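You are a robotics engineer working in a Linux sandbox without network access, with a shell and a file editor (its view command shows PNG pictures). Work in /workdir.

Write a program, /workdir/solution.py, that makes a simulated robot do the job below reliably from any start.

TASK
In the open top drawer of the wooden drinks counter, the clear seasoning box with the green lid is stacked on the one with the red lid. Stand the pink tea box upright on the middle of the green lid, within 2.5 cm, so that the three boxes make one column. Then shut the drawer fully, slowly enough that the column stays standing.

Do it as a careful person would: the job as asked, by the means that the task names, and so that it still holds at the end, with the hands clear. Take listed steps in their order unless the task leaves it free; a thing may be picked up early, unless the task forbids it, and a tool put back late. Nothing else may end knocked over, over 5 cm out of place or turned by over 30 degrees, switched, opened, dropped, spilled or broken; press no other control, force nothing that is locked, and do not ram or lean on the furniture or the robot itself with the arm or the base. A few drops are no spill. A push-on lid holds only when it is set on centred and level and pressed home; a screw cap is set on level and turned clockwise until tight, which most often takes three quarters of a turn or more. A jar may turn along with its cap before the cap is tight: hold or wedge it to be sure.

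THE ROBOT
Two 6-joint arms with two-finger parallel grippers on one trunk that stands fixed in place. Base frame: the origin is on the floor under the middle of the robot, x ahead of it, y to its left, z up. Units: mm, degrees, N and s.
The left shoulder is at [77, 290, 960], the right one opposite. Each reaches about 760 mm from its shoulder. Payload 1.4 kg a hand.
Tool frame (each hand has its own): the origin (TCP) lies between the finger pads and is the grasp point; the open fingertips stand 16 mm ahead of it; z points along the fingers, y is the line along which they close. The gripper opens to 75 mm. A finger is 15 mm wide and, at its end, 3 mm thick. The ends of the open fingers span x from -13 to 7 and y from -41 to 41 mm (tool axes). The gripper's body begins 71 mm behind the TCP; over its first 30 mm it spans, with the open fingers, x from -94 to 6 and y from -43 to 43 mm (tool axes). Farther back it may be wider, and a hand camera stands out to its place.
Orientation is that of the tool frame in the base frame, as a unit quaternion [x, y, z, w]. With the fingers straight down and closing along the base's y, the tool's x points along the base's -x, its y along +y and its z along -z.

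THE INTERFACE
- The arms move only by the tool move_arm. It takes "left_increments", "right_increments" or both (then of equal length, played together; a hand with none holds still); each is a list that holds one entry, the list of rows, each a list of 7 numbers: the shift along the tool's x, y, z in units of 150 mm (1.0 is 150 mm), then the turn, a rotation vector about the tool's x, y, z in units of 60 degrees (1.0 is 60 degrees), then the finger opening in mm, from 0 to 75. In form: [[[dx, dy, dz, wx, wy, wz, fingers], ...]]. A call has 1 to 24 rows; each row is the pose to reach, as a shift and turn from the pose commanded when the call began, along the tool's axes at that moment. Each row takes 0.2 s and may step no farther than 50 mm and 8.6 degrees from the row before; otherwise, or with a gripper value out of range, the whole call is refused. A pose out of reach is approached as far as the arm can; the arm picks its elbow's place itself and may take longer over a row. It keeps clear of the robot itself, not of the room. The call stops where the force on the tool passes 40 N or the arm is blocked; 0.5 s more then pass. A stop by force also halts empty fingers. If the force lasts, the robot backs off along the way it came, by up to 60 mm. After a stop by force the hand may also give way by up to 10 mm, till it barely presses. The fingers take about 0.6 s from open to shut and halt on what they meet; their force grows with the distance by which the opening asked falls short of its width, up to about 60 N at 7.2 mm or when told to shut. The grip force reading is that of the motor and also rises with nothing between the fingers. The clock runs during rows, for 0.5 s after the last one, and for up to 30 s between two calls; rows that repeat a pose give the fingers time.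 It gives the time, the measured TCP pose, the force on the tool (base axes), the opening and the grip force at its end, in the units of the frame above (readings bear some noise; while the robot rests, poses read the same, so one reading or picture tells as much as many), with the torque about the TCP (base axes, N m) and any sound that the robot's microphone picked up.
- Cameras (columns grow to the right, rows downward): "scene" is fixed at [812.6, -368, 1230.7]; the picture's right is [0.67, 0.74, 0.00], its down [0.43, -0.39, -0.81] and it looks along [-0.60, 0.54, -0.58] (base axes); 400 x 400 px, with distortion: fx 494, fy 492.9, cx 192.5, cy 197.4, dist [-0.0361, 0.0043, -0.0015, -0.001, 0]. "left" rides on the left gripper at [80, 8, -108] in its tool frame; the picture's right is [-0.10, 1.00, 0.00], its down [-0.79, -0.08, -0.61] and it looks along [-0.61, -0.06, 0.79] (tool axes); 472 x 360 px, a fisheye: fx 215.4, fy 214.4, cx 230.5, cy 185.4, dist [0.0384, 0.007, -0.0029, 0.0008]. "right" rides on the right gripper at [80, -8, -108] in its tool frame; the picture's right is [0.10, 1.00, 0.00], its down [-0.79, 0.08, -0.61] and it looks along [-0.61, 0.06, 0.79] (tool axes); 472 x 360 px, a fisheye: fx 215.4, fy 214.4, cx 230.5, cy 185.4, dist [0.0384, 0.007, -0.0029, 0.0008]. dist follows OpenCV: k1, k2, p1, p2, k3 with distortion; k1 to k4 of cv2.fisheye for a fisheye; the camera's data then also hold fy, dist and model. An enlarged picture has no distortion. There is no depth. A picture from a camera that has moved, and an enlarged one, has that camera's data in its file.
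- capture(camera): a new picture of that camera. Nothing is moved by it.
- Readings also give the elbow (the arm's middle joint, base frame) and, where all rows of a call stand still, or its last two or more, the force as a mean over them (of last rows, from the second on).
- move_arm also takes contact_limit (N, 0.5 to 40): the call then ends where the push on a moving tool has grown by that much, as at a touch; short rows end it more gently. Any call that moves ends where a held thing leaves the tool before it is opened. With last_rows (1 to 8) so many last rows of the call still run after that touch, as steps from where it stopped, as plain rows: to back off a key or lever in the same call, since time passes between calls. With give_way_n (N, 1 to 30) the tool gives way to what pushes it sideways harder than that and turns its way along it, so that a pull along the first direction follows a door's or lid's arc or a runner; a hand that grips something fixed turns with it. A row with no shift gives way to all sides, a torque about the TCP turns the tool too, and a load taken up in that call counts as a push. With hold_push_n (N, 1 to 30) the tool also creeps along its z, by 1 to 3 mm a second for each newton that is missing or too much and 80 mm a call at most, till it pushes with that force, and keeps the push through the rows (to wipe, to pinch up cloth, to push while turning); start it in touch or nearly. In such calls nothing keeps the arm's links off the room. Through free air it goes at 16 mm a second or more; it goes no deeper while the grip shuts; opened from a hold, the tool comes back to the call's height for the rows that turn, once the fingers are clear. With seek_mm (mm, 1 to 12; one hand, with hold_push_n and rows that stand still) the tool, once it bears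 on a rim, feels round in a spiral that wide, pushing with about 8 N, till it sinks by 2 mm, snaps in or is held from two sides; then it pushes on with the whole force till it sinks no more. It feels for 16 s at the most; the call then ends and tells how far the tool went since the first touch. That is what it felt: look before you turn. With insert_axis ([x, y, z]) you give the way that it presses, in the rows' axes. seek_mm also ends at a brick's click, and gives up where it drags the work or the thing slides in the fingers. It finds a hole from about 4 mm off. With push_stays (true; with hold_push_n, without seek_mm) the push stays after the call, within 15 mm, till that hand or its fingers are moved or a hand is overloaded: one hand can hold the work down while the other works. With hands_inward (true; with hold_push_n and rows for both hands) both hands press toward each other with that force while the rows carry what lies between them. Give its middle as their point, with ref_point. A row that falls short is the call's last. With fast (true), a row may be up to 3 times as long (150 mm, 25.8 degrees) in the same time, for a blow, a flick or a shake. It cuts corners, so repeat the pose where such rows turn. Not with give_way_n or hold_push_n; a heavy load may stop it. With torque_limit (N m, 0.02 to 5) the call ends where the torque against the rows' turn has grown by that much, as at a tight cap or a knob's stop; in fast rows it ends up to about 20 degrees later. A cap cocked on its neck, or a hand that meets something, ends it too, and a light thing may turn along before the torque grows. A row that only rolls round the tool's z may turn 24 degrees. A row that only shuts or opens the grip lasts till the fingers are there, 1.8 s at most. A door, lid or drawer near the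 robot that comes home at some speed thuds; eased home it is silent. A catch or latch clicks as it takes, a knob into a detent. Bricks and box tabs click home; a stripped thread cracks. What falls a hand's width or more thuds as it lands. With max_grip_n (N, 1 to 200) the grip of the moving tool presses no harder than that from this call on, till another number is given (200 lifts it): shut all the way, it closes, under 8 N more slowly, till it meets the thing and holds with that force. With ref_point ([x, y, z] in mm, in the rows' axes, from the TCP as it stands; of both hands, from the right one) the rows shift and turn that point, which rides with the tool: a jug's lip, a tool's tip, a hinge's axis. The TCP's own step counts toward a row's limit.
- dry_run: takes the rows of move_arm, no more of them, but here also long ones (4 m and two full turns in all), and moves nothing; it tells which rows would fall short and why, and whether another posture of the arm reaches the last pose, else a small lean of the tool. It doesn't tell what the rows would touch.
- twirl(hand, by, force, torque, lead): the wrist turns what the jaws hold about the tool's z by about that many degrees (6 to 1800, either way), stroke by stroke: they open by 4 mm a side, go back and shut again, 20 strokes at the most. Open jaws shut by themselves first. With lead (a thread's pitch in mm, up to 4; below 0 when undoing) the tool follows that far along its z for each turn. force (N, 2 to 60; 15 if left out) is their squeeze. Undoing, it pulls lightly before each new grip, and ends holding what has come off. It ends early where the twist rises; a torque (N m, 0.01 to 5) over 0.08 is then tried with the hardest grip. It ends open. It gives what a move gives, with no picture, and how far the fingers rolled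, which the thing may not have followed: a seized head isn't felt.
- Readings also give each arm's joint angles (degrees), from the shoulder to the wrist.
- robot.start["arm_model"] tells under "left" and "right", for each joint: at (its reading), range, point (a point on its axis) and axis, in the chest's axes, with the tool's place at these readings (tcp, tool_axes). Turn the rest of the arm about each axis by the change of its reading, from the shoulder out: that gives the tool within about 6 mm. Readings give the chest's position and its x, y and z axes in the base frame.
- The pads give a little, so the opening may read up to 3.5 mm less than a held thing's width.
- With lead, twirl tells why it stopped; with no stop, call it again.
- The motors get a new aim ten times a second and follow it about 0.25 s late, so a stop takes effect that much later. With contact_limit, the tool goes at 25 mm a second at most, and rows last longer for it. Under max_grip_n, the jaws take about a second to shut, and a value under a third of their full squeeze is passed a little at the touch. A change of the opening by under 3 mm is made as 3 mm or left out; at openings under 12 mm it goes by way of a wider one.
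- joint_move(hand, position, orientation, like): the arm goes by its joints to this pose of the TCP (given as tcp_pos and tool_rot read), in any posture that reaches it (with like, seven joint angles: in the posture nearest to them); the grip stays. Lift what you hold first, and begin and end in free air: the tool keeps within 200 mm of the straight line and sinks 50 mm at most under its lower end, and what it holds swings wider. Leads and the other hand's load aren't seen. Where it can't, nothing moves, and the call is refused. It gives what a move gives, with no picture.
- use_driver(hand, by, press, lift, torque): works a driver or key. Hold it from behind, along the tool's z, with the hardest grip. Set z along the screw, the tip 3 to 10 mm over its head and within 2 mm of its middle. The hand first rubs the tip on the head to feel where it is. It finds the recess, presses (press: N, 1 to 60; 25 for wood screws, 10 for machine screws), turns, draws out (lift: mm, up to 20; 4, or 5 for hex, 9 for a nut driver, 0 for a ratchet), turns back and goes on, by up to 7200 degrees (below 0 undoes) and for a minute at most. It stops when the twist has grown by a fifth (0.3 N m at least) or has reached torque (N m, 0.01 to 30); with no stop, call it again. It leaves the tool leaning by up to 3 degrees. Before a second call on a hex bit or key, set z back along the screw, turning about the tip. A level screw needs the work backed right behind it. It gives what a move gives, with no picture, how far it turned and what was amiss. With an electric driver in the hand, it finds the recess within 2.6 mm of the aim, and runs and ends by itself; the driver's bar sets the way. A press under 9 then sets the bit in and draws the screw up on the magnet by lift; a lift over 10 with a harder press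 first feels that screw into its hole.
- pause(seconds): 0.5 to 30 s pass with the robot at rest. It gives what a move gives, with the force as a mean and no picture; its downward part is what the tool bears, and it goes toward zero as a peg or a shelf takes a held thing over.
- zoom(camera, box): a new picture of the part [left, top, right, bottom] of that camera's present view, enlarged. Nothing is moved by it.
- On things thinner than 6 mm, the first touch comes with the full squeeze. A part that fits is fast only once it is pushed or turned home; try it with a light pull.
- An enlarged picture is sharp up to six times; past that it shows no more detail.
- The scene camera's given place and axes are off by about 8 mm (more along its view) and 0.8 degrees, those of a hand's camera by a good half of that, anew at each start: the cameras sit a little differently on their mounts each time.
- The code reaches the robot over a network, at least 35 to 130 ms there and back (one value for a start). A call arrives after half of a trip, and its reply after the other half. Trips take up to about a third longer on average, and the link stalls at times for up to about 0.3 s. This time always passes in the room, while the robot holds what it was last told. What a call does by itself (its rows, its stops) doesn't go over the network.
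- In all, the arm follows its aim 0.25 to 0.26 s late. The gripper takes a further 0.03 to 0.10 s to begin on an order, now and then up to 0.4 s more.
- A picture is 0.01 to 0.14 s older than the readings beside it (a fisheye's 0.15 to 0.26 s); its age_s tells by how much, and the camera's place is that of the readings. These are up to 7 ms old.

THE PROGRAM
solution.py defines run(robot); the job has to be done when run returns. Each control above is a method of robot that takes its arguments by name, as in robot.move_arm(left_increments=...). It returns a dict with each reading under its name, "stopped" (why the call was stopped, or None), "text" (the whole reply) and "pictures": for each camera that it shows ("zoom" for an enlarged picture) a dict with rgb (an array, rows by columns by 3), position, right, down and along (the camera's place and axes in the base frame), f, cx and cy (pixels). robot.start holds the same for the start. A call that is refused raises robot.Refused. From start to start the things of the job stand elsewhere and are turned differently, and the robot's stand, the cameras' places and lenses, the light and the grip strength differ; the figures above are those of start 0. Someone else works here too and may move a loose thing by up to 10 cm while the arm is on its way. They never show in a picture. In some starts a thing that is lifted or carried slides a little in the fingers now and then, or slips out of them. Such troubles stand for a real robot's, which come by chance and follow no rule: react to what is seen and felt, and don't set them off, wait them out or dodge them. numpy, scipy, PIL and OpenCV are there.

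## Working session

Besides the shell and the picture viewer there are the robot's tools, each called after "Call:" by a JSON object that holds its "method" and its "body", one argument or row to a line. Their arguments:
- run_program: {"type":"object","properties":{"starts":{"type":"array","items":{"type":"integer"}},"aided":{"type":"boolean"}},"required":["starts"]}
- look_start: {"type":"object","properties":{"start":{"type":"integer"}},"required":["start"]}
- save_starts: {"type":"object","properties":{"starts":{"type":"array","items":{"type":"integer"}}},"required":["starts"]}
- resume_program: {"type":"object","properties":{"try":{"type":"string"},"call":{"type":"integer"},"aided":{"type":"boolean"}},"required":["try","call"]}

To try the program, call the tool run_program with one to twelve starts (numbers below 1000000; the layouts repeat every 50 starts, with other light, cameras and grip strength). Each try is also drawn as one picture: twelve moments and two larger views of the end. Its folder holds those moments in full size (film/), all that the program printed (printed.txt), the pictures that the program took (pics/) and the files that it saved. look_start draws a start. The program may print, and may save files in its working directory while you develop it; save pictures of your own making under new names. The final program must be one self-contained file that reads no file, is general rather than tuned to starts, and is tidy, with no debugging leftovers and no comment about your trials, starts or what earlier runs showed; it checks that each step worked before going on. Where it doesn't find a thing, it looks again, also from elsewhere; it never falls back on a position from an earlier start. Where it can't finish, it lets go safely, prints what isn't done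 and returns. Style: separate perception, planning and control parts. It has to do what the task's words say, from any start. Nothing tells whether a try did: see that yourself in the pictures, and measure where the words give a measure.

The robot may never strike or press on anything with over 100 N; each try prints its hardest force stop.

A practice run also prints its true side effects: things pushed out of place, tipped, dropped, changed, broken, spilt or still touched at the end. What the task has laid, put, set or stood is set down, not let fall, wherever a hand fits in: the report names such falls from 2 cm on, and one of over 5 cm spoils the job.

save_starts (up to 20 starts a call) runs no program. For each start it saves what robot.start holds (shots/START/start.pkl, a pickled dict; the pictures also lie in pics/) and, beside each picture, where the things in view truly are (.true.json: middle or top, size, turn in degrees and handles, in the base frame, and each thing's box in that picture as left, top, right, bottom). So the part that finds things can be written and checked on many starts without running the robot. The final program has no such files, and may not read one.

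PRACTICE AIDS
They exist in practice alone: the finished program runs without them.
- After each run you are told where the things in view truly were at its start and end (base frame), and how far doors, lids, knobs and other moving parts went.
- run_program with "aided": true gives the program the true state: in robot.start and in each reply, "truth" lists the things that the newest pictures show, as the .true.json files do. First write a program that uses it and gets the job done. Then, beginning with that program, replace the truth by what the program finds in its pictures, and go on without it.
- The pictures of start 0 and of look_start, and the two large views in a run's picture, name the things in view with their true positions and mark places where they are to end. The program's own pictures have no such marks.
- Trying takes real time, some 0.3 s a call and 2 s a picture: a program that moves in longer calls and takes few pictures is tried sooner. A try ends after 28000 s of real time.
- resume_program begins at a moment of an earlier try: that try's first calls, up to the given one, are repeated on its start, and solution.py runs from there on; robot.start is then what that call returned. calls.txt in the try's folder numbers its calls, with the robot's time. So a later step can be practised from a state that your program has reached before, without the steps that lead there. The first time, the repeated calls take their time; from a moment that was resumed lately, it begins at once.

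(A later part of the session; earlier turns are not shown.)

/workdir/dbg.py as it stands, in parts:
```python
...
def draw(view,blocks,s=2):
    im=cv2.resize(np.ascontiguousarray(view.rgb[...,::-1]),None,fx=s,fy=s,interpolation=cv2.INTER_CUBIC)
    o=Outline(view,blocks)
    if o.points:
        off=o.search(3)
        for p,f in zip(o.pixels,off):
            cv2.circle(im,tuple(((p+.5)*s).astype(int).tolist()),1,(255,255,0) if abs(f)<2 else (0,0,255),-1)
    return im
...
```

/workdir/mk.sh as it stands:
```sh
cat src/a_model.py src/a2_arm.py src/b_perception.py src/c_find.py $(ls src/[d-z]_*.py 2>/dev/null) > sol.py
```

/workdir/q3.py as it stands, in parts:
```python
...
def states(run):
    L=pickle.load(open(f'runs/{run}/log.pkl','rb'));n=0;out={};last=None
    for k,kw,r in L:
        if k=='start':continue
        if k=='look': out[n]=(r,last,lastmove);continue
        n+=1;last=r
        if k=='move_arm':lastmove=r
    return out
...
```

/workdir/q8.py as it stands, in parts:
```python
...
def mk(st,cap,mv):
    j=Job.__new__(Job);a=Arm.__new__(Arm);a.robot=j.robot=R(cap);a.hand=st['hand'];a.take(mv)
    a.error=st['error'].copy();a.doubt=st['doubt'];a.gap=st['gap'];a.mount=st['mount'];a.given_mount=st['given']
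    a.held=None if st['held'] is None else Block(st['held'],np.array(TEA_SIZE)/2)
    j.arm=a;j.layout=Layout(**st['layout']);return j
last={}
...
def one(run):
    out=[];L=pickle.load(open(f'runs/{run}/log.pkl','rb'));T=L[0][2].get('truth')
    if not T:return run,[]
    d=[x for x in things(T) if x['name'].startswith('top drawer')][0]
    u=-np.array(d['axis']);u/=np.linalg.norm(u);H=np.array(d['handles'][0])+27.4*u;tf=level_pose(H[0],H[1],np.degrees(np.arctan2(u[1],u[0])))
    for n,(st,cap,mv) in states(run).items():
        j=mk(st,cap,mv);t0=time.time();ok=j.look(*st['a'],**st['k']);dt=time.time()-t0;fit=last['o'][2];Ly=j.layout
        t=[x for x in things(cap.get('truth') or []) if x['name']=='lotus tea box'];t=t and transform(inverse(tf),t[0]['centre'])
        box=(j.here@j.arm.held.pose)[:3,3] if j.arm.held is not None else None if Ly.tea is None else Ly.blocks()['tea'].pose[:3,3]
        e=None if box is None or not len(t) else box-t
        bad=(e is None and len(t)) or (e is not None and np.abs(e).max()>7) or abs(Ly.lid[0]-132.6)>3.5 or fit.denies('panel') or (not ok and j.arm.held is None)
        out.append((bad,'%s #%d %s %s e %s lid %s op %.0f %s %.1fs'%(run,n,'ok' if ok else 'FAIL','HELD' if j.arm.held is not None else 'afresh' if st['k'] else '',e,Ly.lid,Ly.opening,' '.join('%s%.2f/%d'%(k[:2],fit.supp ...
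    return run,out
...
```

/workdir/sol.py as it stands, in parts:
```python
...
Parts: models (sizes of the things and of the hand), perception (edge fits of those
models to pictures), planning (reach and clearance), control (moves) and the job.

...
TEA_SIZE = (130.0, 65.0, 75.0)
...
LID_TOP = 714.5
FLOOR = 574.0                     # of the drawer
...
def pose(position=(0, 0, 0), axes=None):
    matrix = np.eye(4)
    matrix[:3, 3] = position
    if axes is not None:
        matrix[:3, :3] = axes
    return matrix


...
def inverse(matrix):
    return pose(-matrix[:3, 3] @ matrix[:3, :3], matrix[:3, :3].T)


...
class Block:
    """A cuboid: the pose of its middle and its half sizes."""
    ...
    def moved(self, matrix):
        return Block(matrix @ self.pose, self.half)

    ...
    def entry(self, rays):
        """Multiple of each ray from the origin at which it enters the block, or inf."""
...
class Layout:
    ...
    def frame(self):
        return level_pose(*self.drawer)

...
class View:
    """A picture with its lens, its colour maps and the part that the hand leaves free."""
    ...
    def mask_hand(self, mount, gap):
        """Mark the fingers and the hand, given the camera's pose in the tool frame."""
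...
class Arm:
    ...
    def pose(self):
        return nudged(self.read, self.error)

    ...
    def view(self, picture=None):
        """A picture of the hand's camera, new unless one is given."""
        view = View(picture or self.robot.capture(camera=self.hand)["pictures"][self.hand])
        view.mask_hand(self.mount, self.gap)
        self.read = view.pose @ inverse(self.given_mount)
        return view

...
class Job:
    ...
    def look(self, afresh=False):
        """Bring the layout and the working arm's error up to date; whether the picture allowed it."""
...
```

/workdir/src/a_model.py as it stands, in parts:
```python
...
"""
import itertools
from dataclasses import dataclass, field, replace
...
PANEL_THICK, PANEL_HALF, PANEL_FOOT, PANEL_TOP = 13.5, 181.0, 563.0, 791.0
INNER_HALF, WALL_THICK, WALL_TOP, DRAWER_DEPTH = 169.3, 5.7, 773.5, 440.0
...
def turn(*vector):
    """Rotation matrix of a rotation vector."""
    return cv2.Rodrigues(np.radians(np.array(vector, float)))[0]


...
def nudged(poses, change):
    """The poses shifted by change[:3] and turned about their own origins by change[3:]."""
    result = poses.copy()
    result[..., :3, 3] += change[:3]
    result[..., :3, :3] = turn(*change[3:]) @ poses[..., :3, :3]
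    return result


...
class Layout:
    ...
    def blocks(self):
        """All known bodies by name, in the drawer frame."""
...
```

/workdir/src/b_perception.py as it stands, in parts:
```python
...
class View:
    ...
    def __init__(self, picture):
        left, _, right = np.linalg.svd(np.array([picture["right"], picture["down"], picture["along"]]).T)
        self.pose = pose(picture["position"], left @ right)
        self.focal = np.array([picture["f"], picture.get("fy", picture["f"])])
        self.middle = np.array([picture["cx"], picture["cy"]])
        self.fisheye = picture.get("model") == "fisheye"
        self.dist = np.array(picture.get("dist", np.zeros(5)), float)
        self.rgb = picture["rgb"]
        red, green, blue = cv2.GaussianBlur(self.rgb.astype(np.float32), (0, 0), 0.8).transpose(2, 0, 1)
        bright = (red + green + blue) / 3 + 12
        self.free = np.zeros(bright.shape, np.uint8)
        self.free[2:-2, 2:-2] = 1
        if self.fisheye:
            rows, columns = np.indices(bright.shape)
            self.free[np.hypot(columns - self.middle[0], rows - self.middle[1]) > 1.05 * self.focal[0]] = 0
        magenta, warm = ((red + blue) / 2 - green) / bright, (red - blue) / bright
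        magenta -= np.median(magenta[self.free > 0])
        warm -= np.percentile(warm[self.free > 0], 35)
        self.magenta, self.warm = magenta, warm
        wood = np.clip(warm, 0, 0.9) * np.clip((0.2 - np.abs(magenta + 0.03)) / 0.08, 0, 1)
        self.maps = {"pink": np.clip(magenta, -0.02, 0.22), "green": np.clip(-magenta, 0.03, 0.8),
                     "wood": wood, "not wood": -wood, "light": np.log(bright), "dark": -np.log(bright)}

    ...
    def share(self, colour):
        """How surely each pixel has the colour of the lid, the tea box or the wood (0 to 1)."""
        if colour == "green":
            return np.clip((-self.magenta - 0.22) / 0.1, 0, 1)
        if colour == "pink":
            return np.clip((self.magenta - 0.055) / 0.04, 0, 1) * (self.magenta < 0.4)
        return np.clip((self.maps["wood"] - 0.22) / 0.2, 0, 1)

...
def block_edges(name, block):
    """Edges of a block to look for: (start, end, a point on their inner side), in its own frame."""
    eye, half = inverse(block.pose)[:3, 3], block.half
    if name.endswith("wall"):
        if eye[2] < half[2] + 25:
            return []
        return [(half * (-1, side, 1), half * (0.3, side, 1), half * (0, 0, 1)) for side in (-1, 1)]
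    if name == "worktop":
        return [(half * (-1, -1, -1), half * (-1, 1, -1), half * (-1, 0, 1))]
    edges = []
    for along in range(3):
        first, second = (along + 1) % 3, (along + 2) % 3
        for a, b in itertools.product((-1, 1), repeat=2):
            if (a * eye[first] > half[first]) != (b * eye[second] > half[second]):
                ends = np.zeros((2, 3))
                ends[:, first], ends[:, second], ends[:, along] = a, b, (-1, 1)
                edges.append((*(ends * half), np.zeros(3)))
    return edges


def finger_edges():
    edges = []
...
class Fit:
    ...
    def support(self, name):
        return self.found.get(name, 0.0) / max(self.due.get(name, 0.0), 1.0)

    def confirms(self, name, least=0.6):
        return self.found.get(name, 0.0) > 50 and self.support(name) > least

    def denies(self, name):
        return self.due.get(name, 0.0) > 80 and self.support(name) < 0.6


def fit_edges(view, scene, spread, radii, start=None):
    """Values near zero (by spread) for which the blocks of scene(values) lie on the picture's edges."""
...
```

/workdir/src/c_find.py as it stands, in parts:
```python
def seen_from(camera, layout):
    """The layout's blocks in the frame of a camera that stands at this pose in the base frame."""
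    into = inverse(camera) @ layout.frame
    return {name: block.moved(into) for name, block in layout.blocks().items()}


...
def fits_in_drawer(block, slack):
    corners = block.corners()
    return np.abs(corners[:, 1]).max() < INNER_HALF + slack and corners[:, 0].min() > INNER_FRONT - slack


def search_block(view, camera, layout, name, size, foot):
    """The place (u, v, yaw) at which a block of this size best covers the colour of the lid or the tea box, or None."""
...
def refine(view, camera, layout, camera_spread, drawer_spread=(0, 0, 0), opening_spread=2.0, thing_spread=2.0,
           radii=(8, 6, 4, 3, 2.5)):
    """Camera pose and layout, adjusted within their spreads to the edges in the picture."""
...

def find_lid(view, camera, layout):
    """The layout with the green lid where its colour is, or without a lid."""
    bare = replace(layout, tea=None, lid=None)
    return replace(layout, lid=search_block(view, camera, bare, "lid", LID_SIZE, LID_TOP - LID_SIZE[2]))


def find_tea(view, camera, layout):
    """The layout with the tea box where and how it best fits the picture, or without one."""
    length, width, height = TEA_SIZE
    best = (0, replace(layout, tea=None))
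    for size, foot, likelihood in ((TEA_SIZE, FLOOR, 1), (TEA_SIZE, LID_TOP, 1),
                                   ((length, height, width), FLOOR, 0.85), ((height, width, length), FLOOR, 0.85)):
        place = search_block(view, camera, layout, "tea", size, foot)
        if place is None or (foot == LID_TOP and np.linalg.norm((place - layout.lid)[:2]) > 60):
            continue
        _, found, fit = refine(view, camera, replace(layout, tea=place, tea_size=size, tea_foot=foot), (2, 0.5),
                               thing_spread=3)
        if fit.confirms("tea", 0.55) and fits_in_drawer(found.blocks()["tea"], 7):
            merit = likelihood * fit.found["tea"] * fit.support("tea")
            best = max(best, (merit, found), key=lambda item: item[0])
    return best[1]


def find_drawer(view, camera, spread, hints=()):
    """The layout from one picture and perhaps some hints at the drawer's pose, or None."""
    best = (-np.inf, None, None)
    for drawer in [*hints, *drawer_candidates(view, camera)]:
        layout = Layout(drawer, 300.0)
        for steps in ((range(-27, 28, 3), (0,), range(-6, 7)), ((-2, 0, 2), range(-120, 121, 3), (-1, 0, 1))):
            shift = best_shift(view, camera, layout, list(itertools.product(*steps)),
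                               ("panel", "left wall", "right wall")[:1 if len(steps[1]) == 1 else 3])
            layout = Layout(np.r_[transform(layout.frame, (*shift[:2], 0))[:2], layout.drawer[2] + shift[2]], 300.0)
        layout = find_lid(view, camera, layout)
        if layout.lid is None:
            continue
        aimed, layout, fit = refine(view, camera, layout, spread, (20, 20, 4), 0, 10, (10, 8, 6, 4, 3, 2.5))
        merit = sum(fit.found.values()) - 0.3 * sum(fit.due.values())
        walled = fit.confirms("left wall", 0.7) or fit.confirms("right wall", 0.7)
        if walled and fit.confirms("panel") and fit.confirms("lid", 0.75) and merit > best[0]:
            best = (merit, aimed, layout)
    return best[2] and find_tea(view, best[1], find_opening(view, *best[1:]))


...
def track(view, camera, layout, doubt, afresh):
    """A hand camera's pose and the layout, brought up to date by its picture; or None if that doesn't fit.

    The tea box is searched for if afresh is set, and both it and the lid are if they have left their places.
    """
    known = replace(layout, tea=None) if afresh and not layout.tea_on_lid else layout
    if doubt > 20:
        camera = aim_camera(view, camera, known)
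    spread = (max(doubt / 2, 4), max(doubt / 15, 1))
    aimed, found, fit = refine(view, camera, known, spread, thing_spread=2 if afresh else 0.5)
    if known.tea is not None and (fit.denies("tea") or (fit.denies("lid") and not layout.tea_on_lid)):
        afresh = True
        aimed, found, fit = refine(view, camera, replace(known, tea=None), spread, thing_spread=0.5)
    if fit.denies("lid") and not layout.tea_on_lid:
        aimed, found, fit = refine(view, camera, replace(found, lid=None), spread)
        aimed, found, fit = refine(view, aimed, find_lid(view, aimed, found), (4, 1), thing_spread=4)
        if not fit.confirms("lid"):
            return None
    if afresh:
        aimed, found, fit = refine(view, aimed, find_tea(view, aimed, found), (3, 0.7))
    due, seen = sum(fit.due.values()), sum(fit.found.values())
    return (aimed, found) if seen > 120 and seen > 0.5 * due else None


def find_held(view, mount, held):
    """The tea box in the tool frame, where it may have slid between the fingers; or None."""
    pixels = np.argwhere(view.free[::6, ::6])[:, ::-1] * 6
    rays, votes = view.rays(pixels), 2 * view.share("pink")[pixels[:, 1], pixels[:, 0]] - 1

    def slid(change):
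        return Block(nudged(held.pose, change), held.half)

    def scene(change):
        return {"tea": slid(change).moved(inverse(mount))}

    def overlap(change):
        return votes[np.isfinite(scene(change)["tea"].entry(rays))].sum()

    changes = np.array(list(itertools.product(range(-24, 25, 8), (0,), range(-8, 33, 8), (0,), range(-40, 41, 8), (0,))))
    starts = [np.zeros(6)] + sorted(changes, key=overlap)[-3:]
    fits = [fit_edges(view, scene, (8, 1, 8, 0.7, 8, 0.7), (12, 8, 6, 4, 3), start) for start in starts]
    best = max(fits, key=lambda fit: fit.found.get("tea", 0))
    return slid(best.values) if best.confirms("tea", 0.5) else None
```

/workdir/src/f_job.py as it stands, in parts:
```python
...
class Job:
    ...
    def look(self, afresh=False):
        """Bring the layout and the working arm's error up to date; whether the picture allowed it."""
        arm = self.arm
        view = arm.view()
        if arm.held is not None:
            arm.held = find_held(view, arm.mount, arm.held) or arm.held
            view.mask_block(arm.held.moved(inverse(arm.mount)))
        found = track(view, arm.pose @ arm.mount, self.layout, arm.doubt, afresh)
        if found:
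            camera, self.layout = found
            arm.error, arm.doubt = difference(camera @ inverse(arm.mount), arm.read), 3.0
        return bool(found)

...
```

```bash
cd /workdir && python - <<'E'
import re
def sub(f,a,b):
    s=open(f).read();assert s.count(a)==1,(f,a,s.count(a));open(f,'w').write(s.replace(a,b))
sub('src/b_perception.py',"""        magenta -= np.median(magenta[self.free > 0])
""","""        magenta *= 1 + 1.5 * np.clip((red - 235) / 15, 0, 1) * (magenta > 0)        # overexposure washes pink out
        magenta -= np.median(magenta[self.free > 0])
""")
sub('src/c_find.py','''def find_held(view, mount, held):
    """The tea box in the tool frame, where it may have slid between the fingers; or None."""
    pixels = np.argwhere(view.free[::6, ::6])[:, ::-1] * 6
    rays, votes = view.rays(pixels), 2 * view.share("pink")[pixels[:, 1], pixels[:, 0]] - 1
''','''def find_held(view, mount, held, panel):
    """The tea box in the tool frame, where it may have slid between the fingers; or None.

    The drawer's front panel, given in the camera's frame, may hide a part of it.
    """
    screen = Block(panel.pose, panel.half + 7)
    pixels = np.argwhere(view.free[::6, ::6])[:, ::-1] * 6
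    pixels = pixels[np.isinf(screen.entry(view.rays(pixels)))]
    rays, votes = view.rays(pixels), 2 * view.share("pink")[pixels[:, 1], pixels[:, 0]] - 1
''')
sub('src/c_find.py','''        return {"tea": slid(change).moved(inverse(mount))}
''','''        return {"tea": slid(change).moved(inverse(mount)), "screen": screen}
''')
sub('src/f_job.py','''            arm.held = find_held(view, arm.mount, arm.held) or arm.held
''','''            panel = seen_from(arm.pose @ arm.mount, self.layout)["panel"]
            arm.held = find_held(view, arm.mount, arm.held, panel) or arm.held
''')
sub('src/c_find.py','''    aimed, found, fit = refine(view, camera, known, spread, thing_spread=2 if afresh else 0.5)
''','''    tries = []
    for shift in (0, -9, 9, -18, 18):       # the panel's parallel edges are easily taken for one another
        shifted_camera = pose(shift * layout.frame[:3, 0]) @ camera
        tries.append(refine(view, shifted_camera, known, spread, thing_spread=2 if afresh else 0.5))
        if not tries[-1][2].denies("panel", 0.8):
            break
    aimed, found, fit = max(tries, key=lambda result: sum(result[2].found.values()))
    camera = pose(shift * layout.frame[:3, 0]) @ camera
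''')
sub('src/b_perception.py','''    def denies(self, name):
        return self.due.get(name, 0.0) > 80 and self.support(name) < 0.6''','''    def denies(self, name, least=0.6):
        return self.due.get(name, 0.0) > 80 and self.support(name) < least''')
sub('src/c_find.py','''    camera = pose(shift * layout.frame[:3, 0]) @ camera
    if known''','''    if known''')
E
sh mk.sh; time python q8.py > /tmp/after.txt; cut -c1-200 /tmp/after.txt
```

```text
014_start17 #32 FAIL  e [-1.6 -1.   0.5] lid [131.8 -74.7  -0. ] op 298 wo1.00/58 0.2s
014_start17 #55 ok  e [-1.4  1.6  0.5] lid [90.1 -5.6 -0.9] op 298 wo0.94/57 li1.00/87 te0.84/489 1.5s
014_start17 #60 FAIL HELD e [ 0.6 -0.1 -0.8] lid [90.1 -5.6 -0.9] op 298 wo1.00/38 li0.00/27 0.4s
014_start7 #20 ok afresh e [10.3 -0.3  0.5] lid [132.2 -75.    0.2] op 300 pa0.98/104 le0.98/357 ri0.61/346 wo0.58/266 li1.00/224 te0.77/232 1.6s
014_start7 #90 ok HELD e [ 9.1  1.1 -0.2] lid [132.2 -75.1   0.1] op 300 li0.97/132 0.5s
014_start7 #102 ok afresh e [ 8.3 -0.3  0.5] lid [132.1 -75.1   0.1] op 300 pa1.00/78 le0.99/359 ri0.61/354 wo0.57/269 li1.00/229 te0.78/237 1.6s
014_start7 #138 ok HELD e [-8.4 -1.5  0.5] lid [132.6 -75.1  -0.1] op 300 pa0.95/230 le0.99/517 wo0.17/155 0.5s
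015_start1 #25 ok  e [-7.  -6.2  0.5] lid [132.5 -75.1  -0.4] op 301 wo0.99/119 li0.97/146 te0.88/396 1.2s
015_start10 #26 FAIL  e [ 1.2 -0.4  0.5] lid [133.1 -75.8  -0.4] op 301 wo0.32/94 li0.60/165 0.5s
015_start10 #41 ok HELD e [ 22.3   0.2 -19. ] lid [133.1 -75.6  -0.4] op 301 pa0.96/178 0.3s
015_start18 #94 ok HELD e [12.5 -0.3 -1. ] lid [133.4 -75.5  -0.2] op 302 pa1.00/181 le0.97/284 ri0.49/171 wo1.00/223 li0.62/112 0.3s
015_start18 #96 ok HELD e [ 6.5 -1.  10.3] lid [133.4 -75.5  -0.3] op 302 pa0.91/173 le0.81/175 ri0.91/254 wo1.00/215 0.4s
015_start18 #100 ok HELD e [ 5.3  6.5 37. ] lid [133.4 -75.5  -0.3] op 302 pa0.86/166 le0.50/175 ri0.92/229 wo1.00/189 0.2s
015_start18 #156 ok HELD e [ 3.9  2.3 14.9] lid [134.1 -75.2  -0.5] op 301 pa1.00/289 le0.93/189 ri0.97/309 wo1.00/198 li0.82/155 0.2s
015_start2 #9 ok  e [-10.7  16.8   0.5] lid [130.7 -74.    0.2] op 301 wo1.00/62 li0.93/57 te1.00/360 1.5s
015_start26 #5 ok afresh e [-10.1  -2.3   0.5] lid [122.  -75.9  -0.1] op 294 pa0.48/349 le1.00/318 ri0.99/326 wo0.60/268 li1.00/214 te0.96/231 2.2s
015_start26 #7 ok  e [-10.3  -1.    0.5] lid [122.  -76.1  -0.1] op 293 le1.00/112 ri0.50/208 wo1.00/47 li1.00/210 te0.98/447 0.1s
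015_start26 #9 ok  e [ -5.1 -13.6   0.5] lid [121.9 -79.1  -0.9] op 294 wo0.94/51 li1.00/207 te0.79/420 1.5s
015_start26 #11 ok afresh e [-8.9  0.7  0.5] lid [122.8 -75.5   0. ] op 293 le1.00/386 ri0.97/324 wo0.64/306 li1.00/228 te0.97/247 1.8s
015_start26 #13 ok  e [-9.4 -0.2  0.5] lid [122.9 -75.2  -0. ] op 293 le1.00/313 ri0.49/80 wo1.00/115 li1.00/177 te0.91/350 0.2s
015_start26 #15 ok  e [-9.6 -0.4  0.5] lid [123.  -75.2   0. ] op 293 wo0.92/78 li1.00/87 te0.80/439 0.1s
015_start26 #17 ok  e [-9.6 -0.5  0.5] lid [123.  -75.2   0. ] op 292 wo1.00/37 li1.00/56 te0.85/488 0.1s
015_start26 #29 ok  e [-11.7  -0.8   0.5] lid [120.9 -75.4   0. ] op 291 le0.97/255 ri0.49/71 wo1.00/103 li1.00/229 te0.80/419 0.1s
015_start26 #31 ok  e [-11.9  -1.1   0.5] lid [120.9 -75.3   0. ] op 290 wo1.00/95 li1.00/112 te0.79/447 0.1s
015_start26 #33 ok  e [-11.9  -1.1   0.5] lid [120.9 -75.3   0. ] op 290 wo1.00/74 li1.00/67 te0.80/510 0.1s
015_start26 #45 ok afresh e [-12.3  -2.4   0.5] lid [120.7 -75.4   0. ] op 291 le1.00/330 ri1.00/260 wo0.67/347 li1.00/249 te0.91/259 2.2s
015_start26 #47 ok  e [-11.6  -0.3   0.5] lid [120.7 -75.2  -0. ] op 291 le1.00/264 ri0.50/174 wo1.00/153 li1.00/236 te0.73/312 0.1s
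015_start26 #49 ok  e [-12.5  -0.5   0.5] lid [120.9 -75.1  -0.1] op 291 wo1.00/134 li1.00/192 te0.88/334 0.1s
015_start26 #51 ok  e [-12.   -0.2   0.5] lid [120.9 -75.2  -0. ] op 290 wo1.00/125 li0.98/182 te0.75/379 0.0s
015_start26 #53 ok  e [-12.   -0.3   0.5] lid [120.9 -75.2  -0. ] op 290 wo0.80/73 li0.91/162 te0.90/436 0.0s
015_start26 #58 FAIL HELD e [-9.3 -0.7  2.3] lid [120.9 -75.2  -0. ] op 290 wo1.00/48 li0.85/70 0.2s
015_start26 #60 ok HELD e [-10.1  -3.7  -1.7] lid [120.9 -75.2  -0. ] op 290 wo0.91/72 li0.93/149 0.4s
015_start26 #62 ok HELD e [-9.  -1.1 -3.6] lid [120.9 -75.2  -0.1] op 290 wo1.00/134 li1.00/156 0.4s
015_start26 #64 ok HELD e [-10.1   0.4  -2.1] lid [120.9 -75.2  -0.1] op 290 pa0.00/56 le1.00/332 ri0.49/128 wo1.00/254 li1.00/220 0.4s
015_start26 #66 ok HELD e [-12.3   0.   -1. ] lid [120.9 -75.2  -0.1] op 290 le0.98/193 ri1.00/333 wo1.00/209 0.3s
015_start26 #74 ok afresh e [ 2.9 -0.8 -3. ] lid [121.  -75.9  -0.4] op 302 pa1.00/474 le1.00/306 ri0.94/306 wo0.63/280 li0.74/72 te0.92/311 1.1s
015_start5 #7 ok  e [-6.5  7.8  0.5] lid [133.6 -75.7   0. ] op 300 ri0.50/246 li1.00/88 te0.89/304 2.2s
015_start7 #43 FAIL afresh e None lid [132.2 -75.4   0. ] op 299 pa0.90/57 le0.97/296 ri0.49/292 wo0.61/268 0.5s
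015_start7 #45 FAIL afresh e None lid [132.2 -75.4   0. ] op 299 le0.99/278 ri0.98/364 wo0.58/307 0.5s
015_start7 #47 FAIL afresh e None lid [132.2 -75.4   0. ] op 299 pa0.99/716 le1.00/239 ri0.61/240 wo1.00/117 0.4s
298 looks
real	0m46.170s
user	1m28.963s
sys	0m1.026s
```

```bash
cd /workdir && cat > q9.py <<'E'
from q8 import *
ims=[]
for a in sys.argv[1:]:
    run,n=a.split(':');st,cap,mv=states(run)[int(n)]
    j=mk(st,cap,mv);ok=j.look(*st['a'],**st['k']);cam,L,fit=last['o']
    v=View(cap['pictures'][st['hand']]);v.mask_hand(st['mount'],st['gap'])
    B=seen_from(cam,L)
    if j.arm.held is not None:B['tea']=j.arm.held.moved(inverse(j.arm.mount))
    im=draw(v,B);cv2.putText(im,a,(5,20),0,.7,(0,255,255),2);ims.append(im);print(a,'err',st['error'],'->',j.arm.error,'doubt',st['doubt'])
while len(ims)%2:ims.append(ims[0]*0)
cv2.imwrite('m.png',np.vstack([np.hstack(ims[i:i+2]) for i in range(0,len(ims),2)]))
E
python q9.py 014_start7:20 015_start26:5 015_start18:156 015_start10:41
```

```text
014_start7:20 err [ -1.5 -10.5  -2.9  -0.2  -3.4   1.2] -> [-3.1 -9.5 -0.8 -0.7 -3.4  1.4] doubt 14.758437026409762
015_start26:5 err [0. 0. 0. 0. 0. 0.] -> [-1.7  0.5 -2.1  1.7  0.3  1.6] doubt 30.0
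015_start18:156 err [-7.  -0.1 -3.5  0.2  1.3 -0.8] -> [-6.8  1.6 -1.9  0.7  1.3 -1. ] doubt 7.652252817208832
015_start10:41 err [ 0.4 -5.5 -7.5  0.8  3.6 -3.3] -> [ 6.4  1.2 -7.7  2.1  5.2 -2.8] doubt 7.752837348256346
```

View /workdir/m.png

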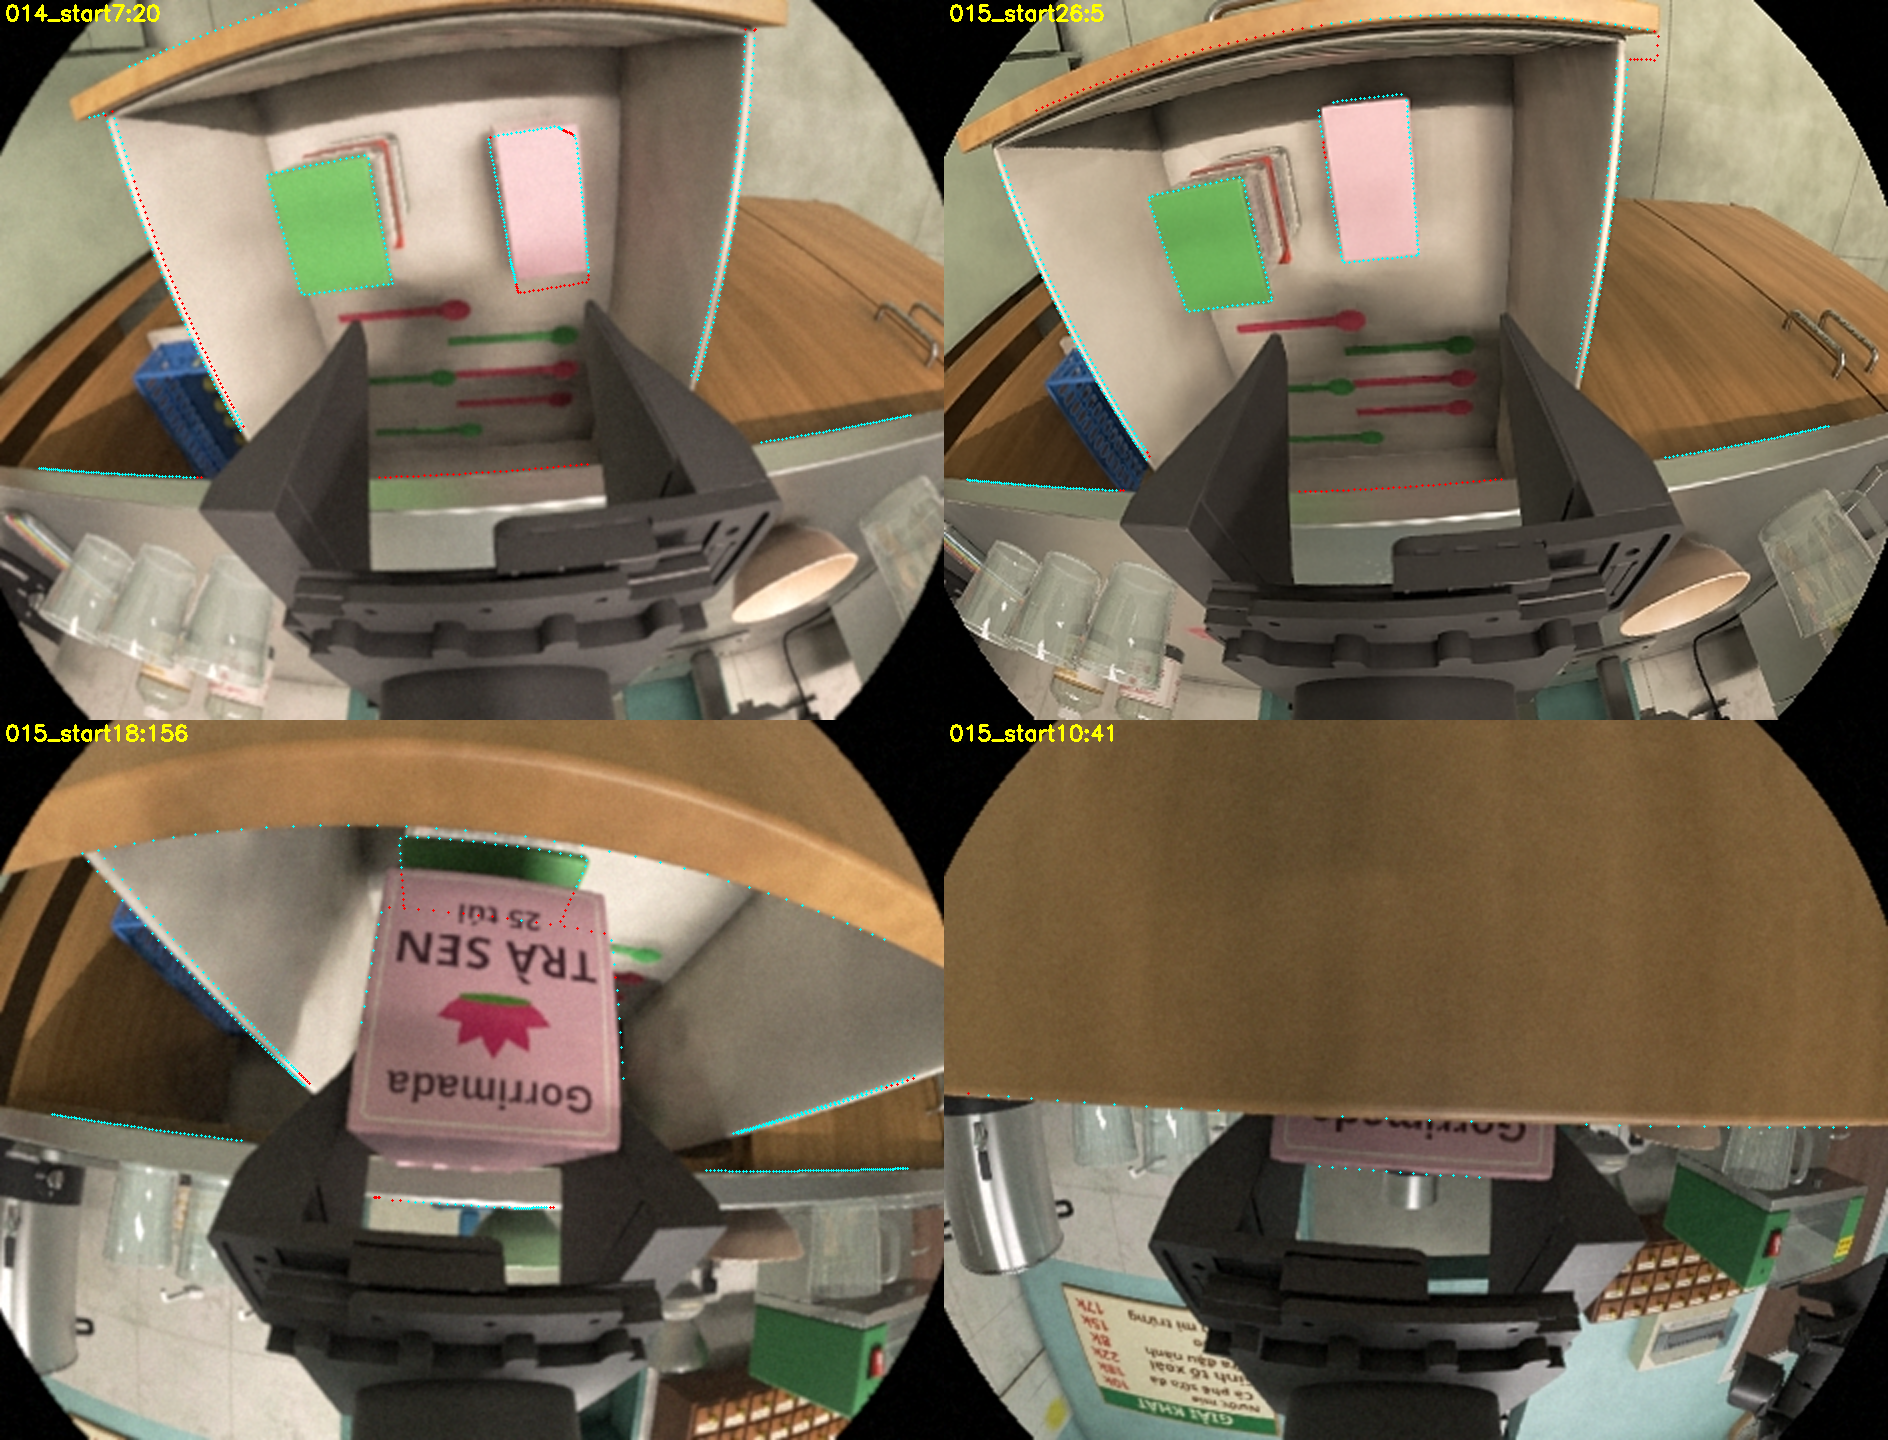

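```bash
cd /workdir && python - <<'E'
from q8 import *
st,cap,mv=states('015_start26')[5];v=View(cap['pictures']['left'])
print(v.maps['wood'][0:30,200].round(2)*10, v.rgb[0:30:2,200].T)
st,cap,mv=states('015_start10')[41];v=View(cap['pictures']['right']);print(v.maps['wood'][0:230:10,200]*10,v.warm[0:230:10,200]*10)
st,cap,mv=states('015_start18')[156];v=View(cap['pictures']['right']);print(v.maps['wood'][0:70:3,200]*10)
st,cap,mv=states('015_start18')[96];v=View(cap['pictures']['right']);print(v.maps['wood'][0:170:5,230]*10)
E
```

```text
[3.4 3.4 3.4 3.4 3.4 3.5 3.5 3.4 3.5 3.5 3.6 4.1 4.5 4.2 2.8 2.2 2.5 1.6 0.6 0.1 0.2 0.5 0.8 1.  0.9 0.8 1.3 1.2 1.1 1.1] [[229 227 228 226 230 237 159 116  30  79 159  92  89  89 119]
 [182 180 180 179 184 187 115  93  20  70 145  83  76  68  98]
 [126 125 125 123 126 130  73  72   9  54 124  66  60  53  84]]
[4.1 4.1 3.9 3.9 4.  4.  4.  4.1 4.4 4.3 4.3 4.5 4.5 4.1 4.6 4.5 4.4 4.1 4.1 4.2 0.  0.1 0.1] [4.1 4.1 3.9 3.9 4.  4.  4.  4.1 4.4 4.3 4.3 4.5 4.5 4.1 4.6 4.5 4.4 4.1 4.1 4.2 2.5 0.7 0.6]
[4.5 4.6 4.8 5.1 5.2 4.8 5.  5.2 5.2 5.2 5.6 5.4 5.3 5.3 5.5 5.3 5.3 4.8 2.6 0.8 0.1 0.  0.  0.1]
[4.2 4.3 4.5 4.3 4.2 4.4 4.5 4.3 4.5 4.4 4.3 4.3 4.6 4.5 4.7 4.4 4.1 4.5 5.  5.2 5.2 5.1 5.1 3.4 0.  0.  1.1 0.  0.  0.  0.  0.  0.  0.2]
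```

```bash
cd /workdir && python - <<'E'
def sub(f,a,b):
    s=open(f).read();assert s.count(a)==1,(f,a,s.count(a));open(f,'w').write(s.replace(a,b))
sub('src/b_perception.py',"""        magenta *= 1 + 1.5 * np.clip((red - 235) / 15, 0, 1) * (magenta > 0)        # overexposure washes pink out
        magenta -= np.median(magenta[self.free > 0])
""","""        washed_out = 1.5 * np.clip((red - 235) / 15, 0, 1) * np.maximum(magenta, 0)         # by overexposure
        magenta -= np.median(magenta[self.free > 0])
""")
sub('src/b_perception.py',"self.magenta, self.warm = magenta, warm","self.magenta = magenta + washed_out")
sub('src/b_perception.py',"""                edges.append((*(ends * half), np.zeros(3)))
""","""                edges.append((*(ends * half), np.zeros(3)))
    if name == "panel" and eye[0] > half[0] and eye[2] > half[2]:
        rim = np.array([half[0], INNER_HALF, half[2] - PANEL_TOP + WALL_TOP])
        edges.append((rim * (1, -1, 1), rim, half * (0, 0, 1)))
""")
sub('src/c_find.py','''    tries = []
    for shift in (0, -9, 9, -18, 18):       # the panel's parallel edges are easily taken for one another
        shifted_camera = pose(shift * layout.frame[:3, 0]) @ camera
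        tries.append(refine(view, shifted_camera, known, spread, thing_spread=2 if afresh else 0.5))
        if not tries[-1][2].denies("panel", 0.8):
            break
    aimed, found, fit = max(tries, key=lambda result: sum(result[2].found.values()))
''','''    aimed, found, fit = refine(view, camera, known, spread, thing_spread=2 if afresh else 0.5)
    if fit.denies("panel", 0.8) and sum(fit.found.values()) > 400:
        camera = swing_camera(view, aimed, known, spread)
        aimed, found, fit = refine(view, camera, known, spread, thing_spread=0.5)
''')
sub('src/c_find.py','''def find_lid(''','''def swing_camera(view, camera, layout, spread):
    """The camera's pose swung about the lid so that the fit, of the panel's edges above all, is best."""
    pivot = layout.frame @ layout.blocks()["lid"].pose
    starts = [pivot @ pose(axes=turn(0, angle, 0)) @ inverse(pivot) @ camera for angle in (0, -2, 2, -4, 4, -7, 7)]
    tries = [refine(view, start, layout, spread, opening_spread=0, thing_spread=0) for start in starts]
    return max(tries, key=lambda result: sum(result[2].found.values()))[0]


def find_lid(''')
s=open('src/c_find.py').read();i=s.index('def find_held')
s=s[:i]+'''def find_held(view, mount, held, panel):
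    """The tea box in the tool frame, where it may have slid between the fingers; or None.

    The drawer's front panel, given in the camera's frame, may hide a part of it.
    """
    view = copy.copy(view)
    pixels = np.argwhere(view.free)[:, ::-1]
    near_panel = np.isfinite(Block(panel.pose, panel.half + 12).entry(view.rays(pixels)))
    hidden = np.zeros_like(view.free)
    hidden[view.free > 0] = near_panel & (view.share("wood")[view.free > 0] > 0.3)
    view.free = view.free & ~cv2.dilate(hidden, np.ones((7, 7), np.uint8))
    pixels = np.argwhere(view.free[::6, ::6])[:, ::-1] * 6
    rays, votes = view.rays(pixels), 2 * view.share("pink")[pixels[:, 1], pixels[:, 0]] - 1
    spread = np.array((8, 1, 8, 0.7, 8, 0.7))

    def slid(change):
        return Block(nudged(held.pose, change), held.half)

    def scene(change):
        return {"tea": slid(change).moved(inverse(mount))}

    def merit(change):
        covered = votes[np.isfinite(scene(change)["tea"].entry(rays))].sum()
        return covered / max(votes[votes > 0].sum(), 200) - 0.005 * ((change / spread) ** 2).sum()

    shifts_and_turns = itertools.product(range(-24, 25, 8), range(-8, 33, 8), range(-40, 41, 8))
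    changes = [np.array((x, 0, z, 0, pitch, 0), float) for x, z, pitch in shifts_and_turns]
    starts = [np.zeros(6)] + sorted(changes, key=merit)[-3:]
    fits = [fit_edges(view, scene, spread, (12, 8, 6, 4, 3), start) for start in starts]
    best = max(fits, key=lambda fit: merit(fit.values) + 0.2 * fit.support("tea"))
    return slid(best.values) if best.confirms("tea", 0.5) and best.found["tea"] > 200 else None
'''
open('src/c_find.py','w').write(s)
sub('src/a_model.py','import itertools','import copy\nimport itertools')
E
sed -i "s/or abs(Ly.lid\[0\]-132.6)>3.5/or (abs(Ly.lid[0]-132.6)>3.5 and abs(Ly.lid[0]-st['layout']['lid'][0])>2)/; s/np.abs(e).max()>7)/np.abs(e-(st['layout']['lid'][0]-132.6 if run=='015_start26' and n>5 else 0)*np.array([1,0,0])).max()>7)/" q8.py
sh mk.sh; time python q8.py > /tmp/after.txt; cut -c1-200 /tmp/after.txt
```

```text
014_start17 #32 FAIL  e [-1.6 -1.   0.5] lid [131.8 -74.7  -0. ] op 298 wo1.00/58 0.4s
014_start17 #55 ok  e [-1.4  1.6  0.5] lid [90.1 -5.6 -0.9] op 298 wo0.94/57 li1.00/87 te0.84/489 1.7s
014_start7 #92 ok HELD e [ 8.9  1.  -0.3] lid [132.2 -75.1   0.1] op 300 li0.97/132 0.5s
015_start1 #25 ok  e [-7.  -6.2  0.5] lid [132.5 -75.1  -0.4] op 301 wo0.99/119 li0.97/146 te0.88/396 1.4s
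015_start10 #26 FAIL  e [ 1.2 -0.4  0.5] lid [133.1 -75.8  -0.4] op 301 wo0.32/94 li0.60/165 0.5s
015_start10 #41 FAIL HELD e [ 13.3  -1.4 -18.9] lid [133.1 -75.6  -0.4] op 301 pa0.51/224 0.3s
015_start18 #96 ok HELD e [ 0.4  5.2 14.2] lid [133.4 -75.5  -0.3] op 302 pa0.88/206 le0.48/185 ri0.91/249 wo1.00/213 0.7s
015_start18 #98 ok HELD e [ 2.7  6.  30.1] lid [133.4 -75.5  -0.3] op 302 pa0.86/165 le0.49/175 ri0.92/229 wo1.00/189 0.2s
015_start18 #100 ok HELD e [ 5.3  6.5 37. ] lid [133.4 -75.5  -0.3] op 302 pa0.86/166 le0.50/175 ri0.92/229 wo1.00/189 0.2s
015_start2 #9 ok  e [-10.6  16.8   0.5] lid [130.6 -74.1   0.1] op 301 wo1.00/62 li1.00/57 te1.00/360 2.0s
015_start26 #9 ok  e [ -7.  -14.6   0.5] lid [122.1 -79.5  -0.9] op 294 wo1.00/51 li1.00/207 te0.83/424 0.7s
015_start26 #11 ok afresh e [-1.7  0.7  0.5] lid [130.2 -75.5   0. ] op 300 pa1.00/55 le1.00/390 ri0.98/322 wo0.65/303 li1.00/228 te0.97/247 1.2s
015_start26 #27 ok afresh e [ 1.7 -0.4  0.5] lid [133.7 -75.7   0.1] op 303 pa0.98/471 le0.97/350 ri0.99/320 wo0.62/271 li1.00/214 te0.87/230 2.5s
015_start26 #42 ok afresh e [-11.1  -0.    0.5] lid [120.8 -75.6   0.1] op 291 pa0.24/680 le1.00/330 ri0.99/317 wo0.62/278 li1.00/213 te0.89/232 1.9s
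015_start26 #74 ok afresh e [ 2.9 -0.8 -3. ] lid [121.  -75.9  -0.4] op 302 pa1.00/474 le1.00/306 ri0.94/306 wo0.63/280 li0.74/72 te0.92/311 2.4s
015_start5 #7 ok  e [-6.   7.2  0.5] lid [133.4 -75.7  -0.2] op 300 pa1.00/156 ri0.49/245 li1.00/88 te0.88/305 2.0s
015_start7 #43 FAIL afresh e None lid [132.2 -75.4   0. ] op 299 pa0.88/260 le0.97/305 ri0.49/291 wo0.61/268 0.2s
015_start7 #45 FAIL afresh e None lid [132.2 -75.4   0. ] op 299 le0.99/278 ri0.98/364 wo0.58/307 0.2s
015_start7 #47 FAIL afresh e None lid [132.2 -75.4   0. ] op 299 pa0.99/716 le1.00/239 ri0.61/240 wo1.00/117 0.2s
298 looks
real	0m54.259s
user	1m41.785s
sys	0m1.175s
```

```bash
cd /workdir && python - <<'E'
def sub(f,a,b):
    s=open(f).read();assert s.count(a)==1,(f,a,s.count(a));open(f,'w').write(s.replace(a,b))
s=open('src/c_find.py').read();i=s.index('def find_tea');j=s.index('def find_drawer')
s=s[:i]+'''def find_tea(view, camera, layout):
    """The layout with the tea box where and how it best fits the picture, or without one."""
    length, width, height = TEA_SIZE
    guesses = [(1, layout)] if layout.tea is not None else []
    for size, foot, likelihood in ((TEA_SIZE, FLOOR, 1), (TEA_SIZE, LID_TOP, 1),
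                                   ((length, height, width), FLOOR, 0.85), ((height, width, length), FLOOR, 0.85)):
        place = search_block(view, camera, layout, "tea", size, foot)
        if place is not None and (foot == FLOOR or np.linalg.norm((place - layout.lid)[:2]) < 60):
            guesses.append((likelihood, replace(layout, tea=place, tea_size=size, tea_foot=foot)))
    best = (0, replace(layout, tea=None))
    for likelihood, guess in guesses:
        _, found, fit = refine(view, camera, guess, (2, 0.5), thing_spread=3)
        merit = likelihood * fit.found.get("tea", 0) * fit.support("tea")
        if fit.confirms("tea", 0.55) and fits_in_drawer(found.blocks()["tea"], 7) and merit > best[0]:
            best = (merit, found)
    return best[1]


'''+s[j:]
open('src/c_find.py','w').write(s)
sub('src/c_find.py','''        aimed, found, fit = refine(view, camera, replace(found, lid=None), spread)
        aimed, found, fit = refine(view, aimed, find_lid(view, aimed, found), (4, 1), thing_spread=4)
        if not fit.confirms("lid"):
            return None
''','''        aimed, bare, _ = refine(view, camera, replace(found, lid=None), spread)
        found = find_tea(view, aimed, replace(bare, lid=layout.lid)) if afresh else bare
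        if not found.tea_on_lid:
            aimed, found, fit = refine(view, aimed, find_lid(view, aimed, bare), (4, 1), thing_spread=4)
            if not fit.confirms("lid"):
                return None
''')
sub('q8.py',"        j=mk(st,cap,mv);t0","        if st['held'] is not None and prev is not None:st['held']=prev.pose\n        j=mk(st,cap,mv);t0")
sub('q8.py',"fit=last['o'][2];Ly=j.layout","fit=last['o'][2];Ly=j.layout;prev=j.arm.held")
sub('q8.py',"    out=[];L=","    prev=None;out=[];L=")
E
sh mk.sh; time python q8.py > /tmp/after.txt; cut -c1-200 /tmp/after.txt
```

```text
014_start17 #32 FAIL  e [-1.6 -1.   0.5] lid [131.8 -74.7  -0. ] op 298 wo1.00/58 1.4s
014_start17 #55 ok  e [-1.4  1.6  0.5] lid [90.1 -5.6 -0.9] op 298 wo0.94/57 li1.00/87 te0.84/489 3.3s
015_start1 #25 ok  e [-7.  -6.2  0.5] lid [132.5 -75.1  -0.4] op 301 wo0.99/119 li0.97/146 te0.88/396 1.1s
015_start10 #26 FAIL  e [ 1.2 -0.4  0.5] lid [133.1 -75.8  -0.4] op 301 wo0.32/94 li0.60/165 1.2s
015_start10 #41 FAIL HELD e [-4.  -1.8  2.8] lid [133.1 -75.6  -0.4] op 301 pa0.51/224 0.3s
015_start2 #9 ok  e [-10.6  16.8   0.5] lid [130.6 -74.1   0.1] op 301 wo1.00/62 li1.00/57 te1.00/360 1.4s
015_start26 #9 ok  e [ -7.  -14.6   0.5] lid [122.1 -79.5  -0.9] op 294 wo1.00/51 li1.00/207 te0.83/424 1.0s
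015_start26 #11 ok afresh e [-1.7  0.7  0.5] lid [130.2 -75.5   0. ] op 300 pa1.00/55 le1.00/390 ri0.98/322 wo0.65/303 li1.00/228 te0.97/247 3.9s
015_start26 #27 ok afresh e [ 1.7 -0.4  0.5] lid [133.7 -75.7   0.1] op 303 pa0.98/471 le0.97/350 ri0.99/320 wo0.62/271 li1.00/214 te0.87/230 4.8s
015_start26 #42 ok afresh e [-11.1  -0.    0.5] lid [120.8 -75.6   0.1] op 291 pa0.24/680 le1.00/330 ri0.99/317 wo0.62/278 li1.00/213 te0.89/232 2.6s
015_start26 #74 ok afresh e [ 2.9 -0.8 -3. ] lid [121.  -75.9  -0.4] op 302 pa1.00/474 le1.00/306 ri0.94/306 wo0.63/280 li0.74/72 te0.92/311 1.5s
015_start5 #7 ok  e [-6.   7.2  0.5] lid [133.4 -75.7  -0.2] op 300 pa1.00/156 ri0.49/245 li1.00/88 te0.88/305 1.5s
298 looks
real	0m55.393s
user	1m45.762s
sys	0m1.137s
```

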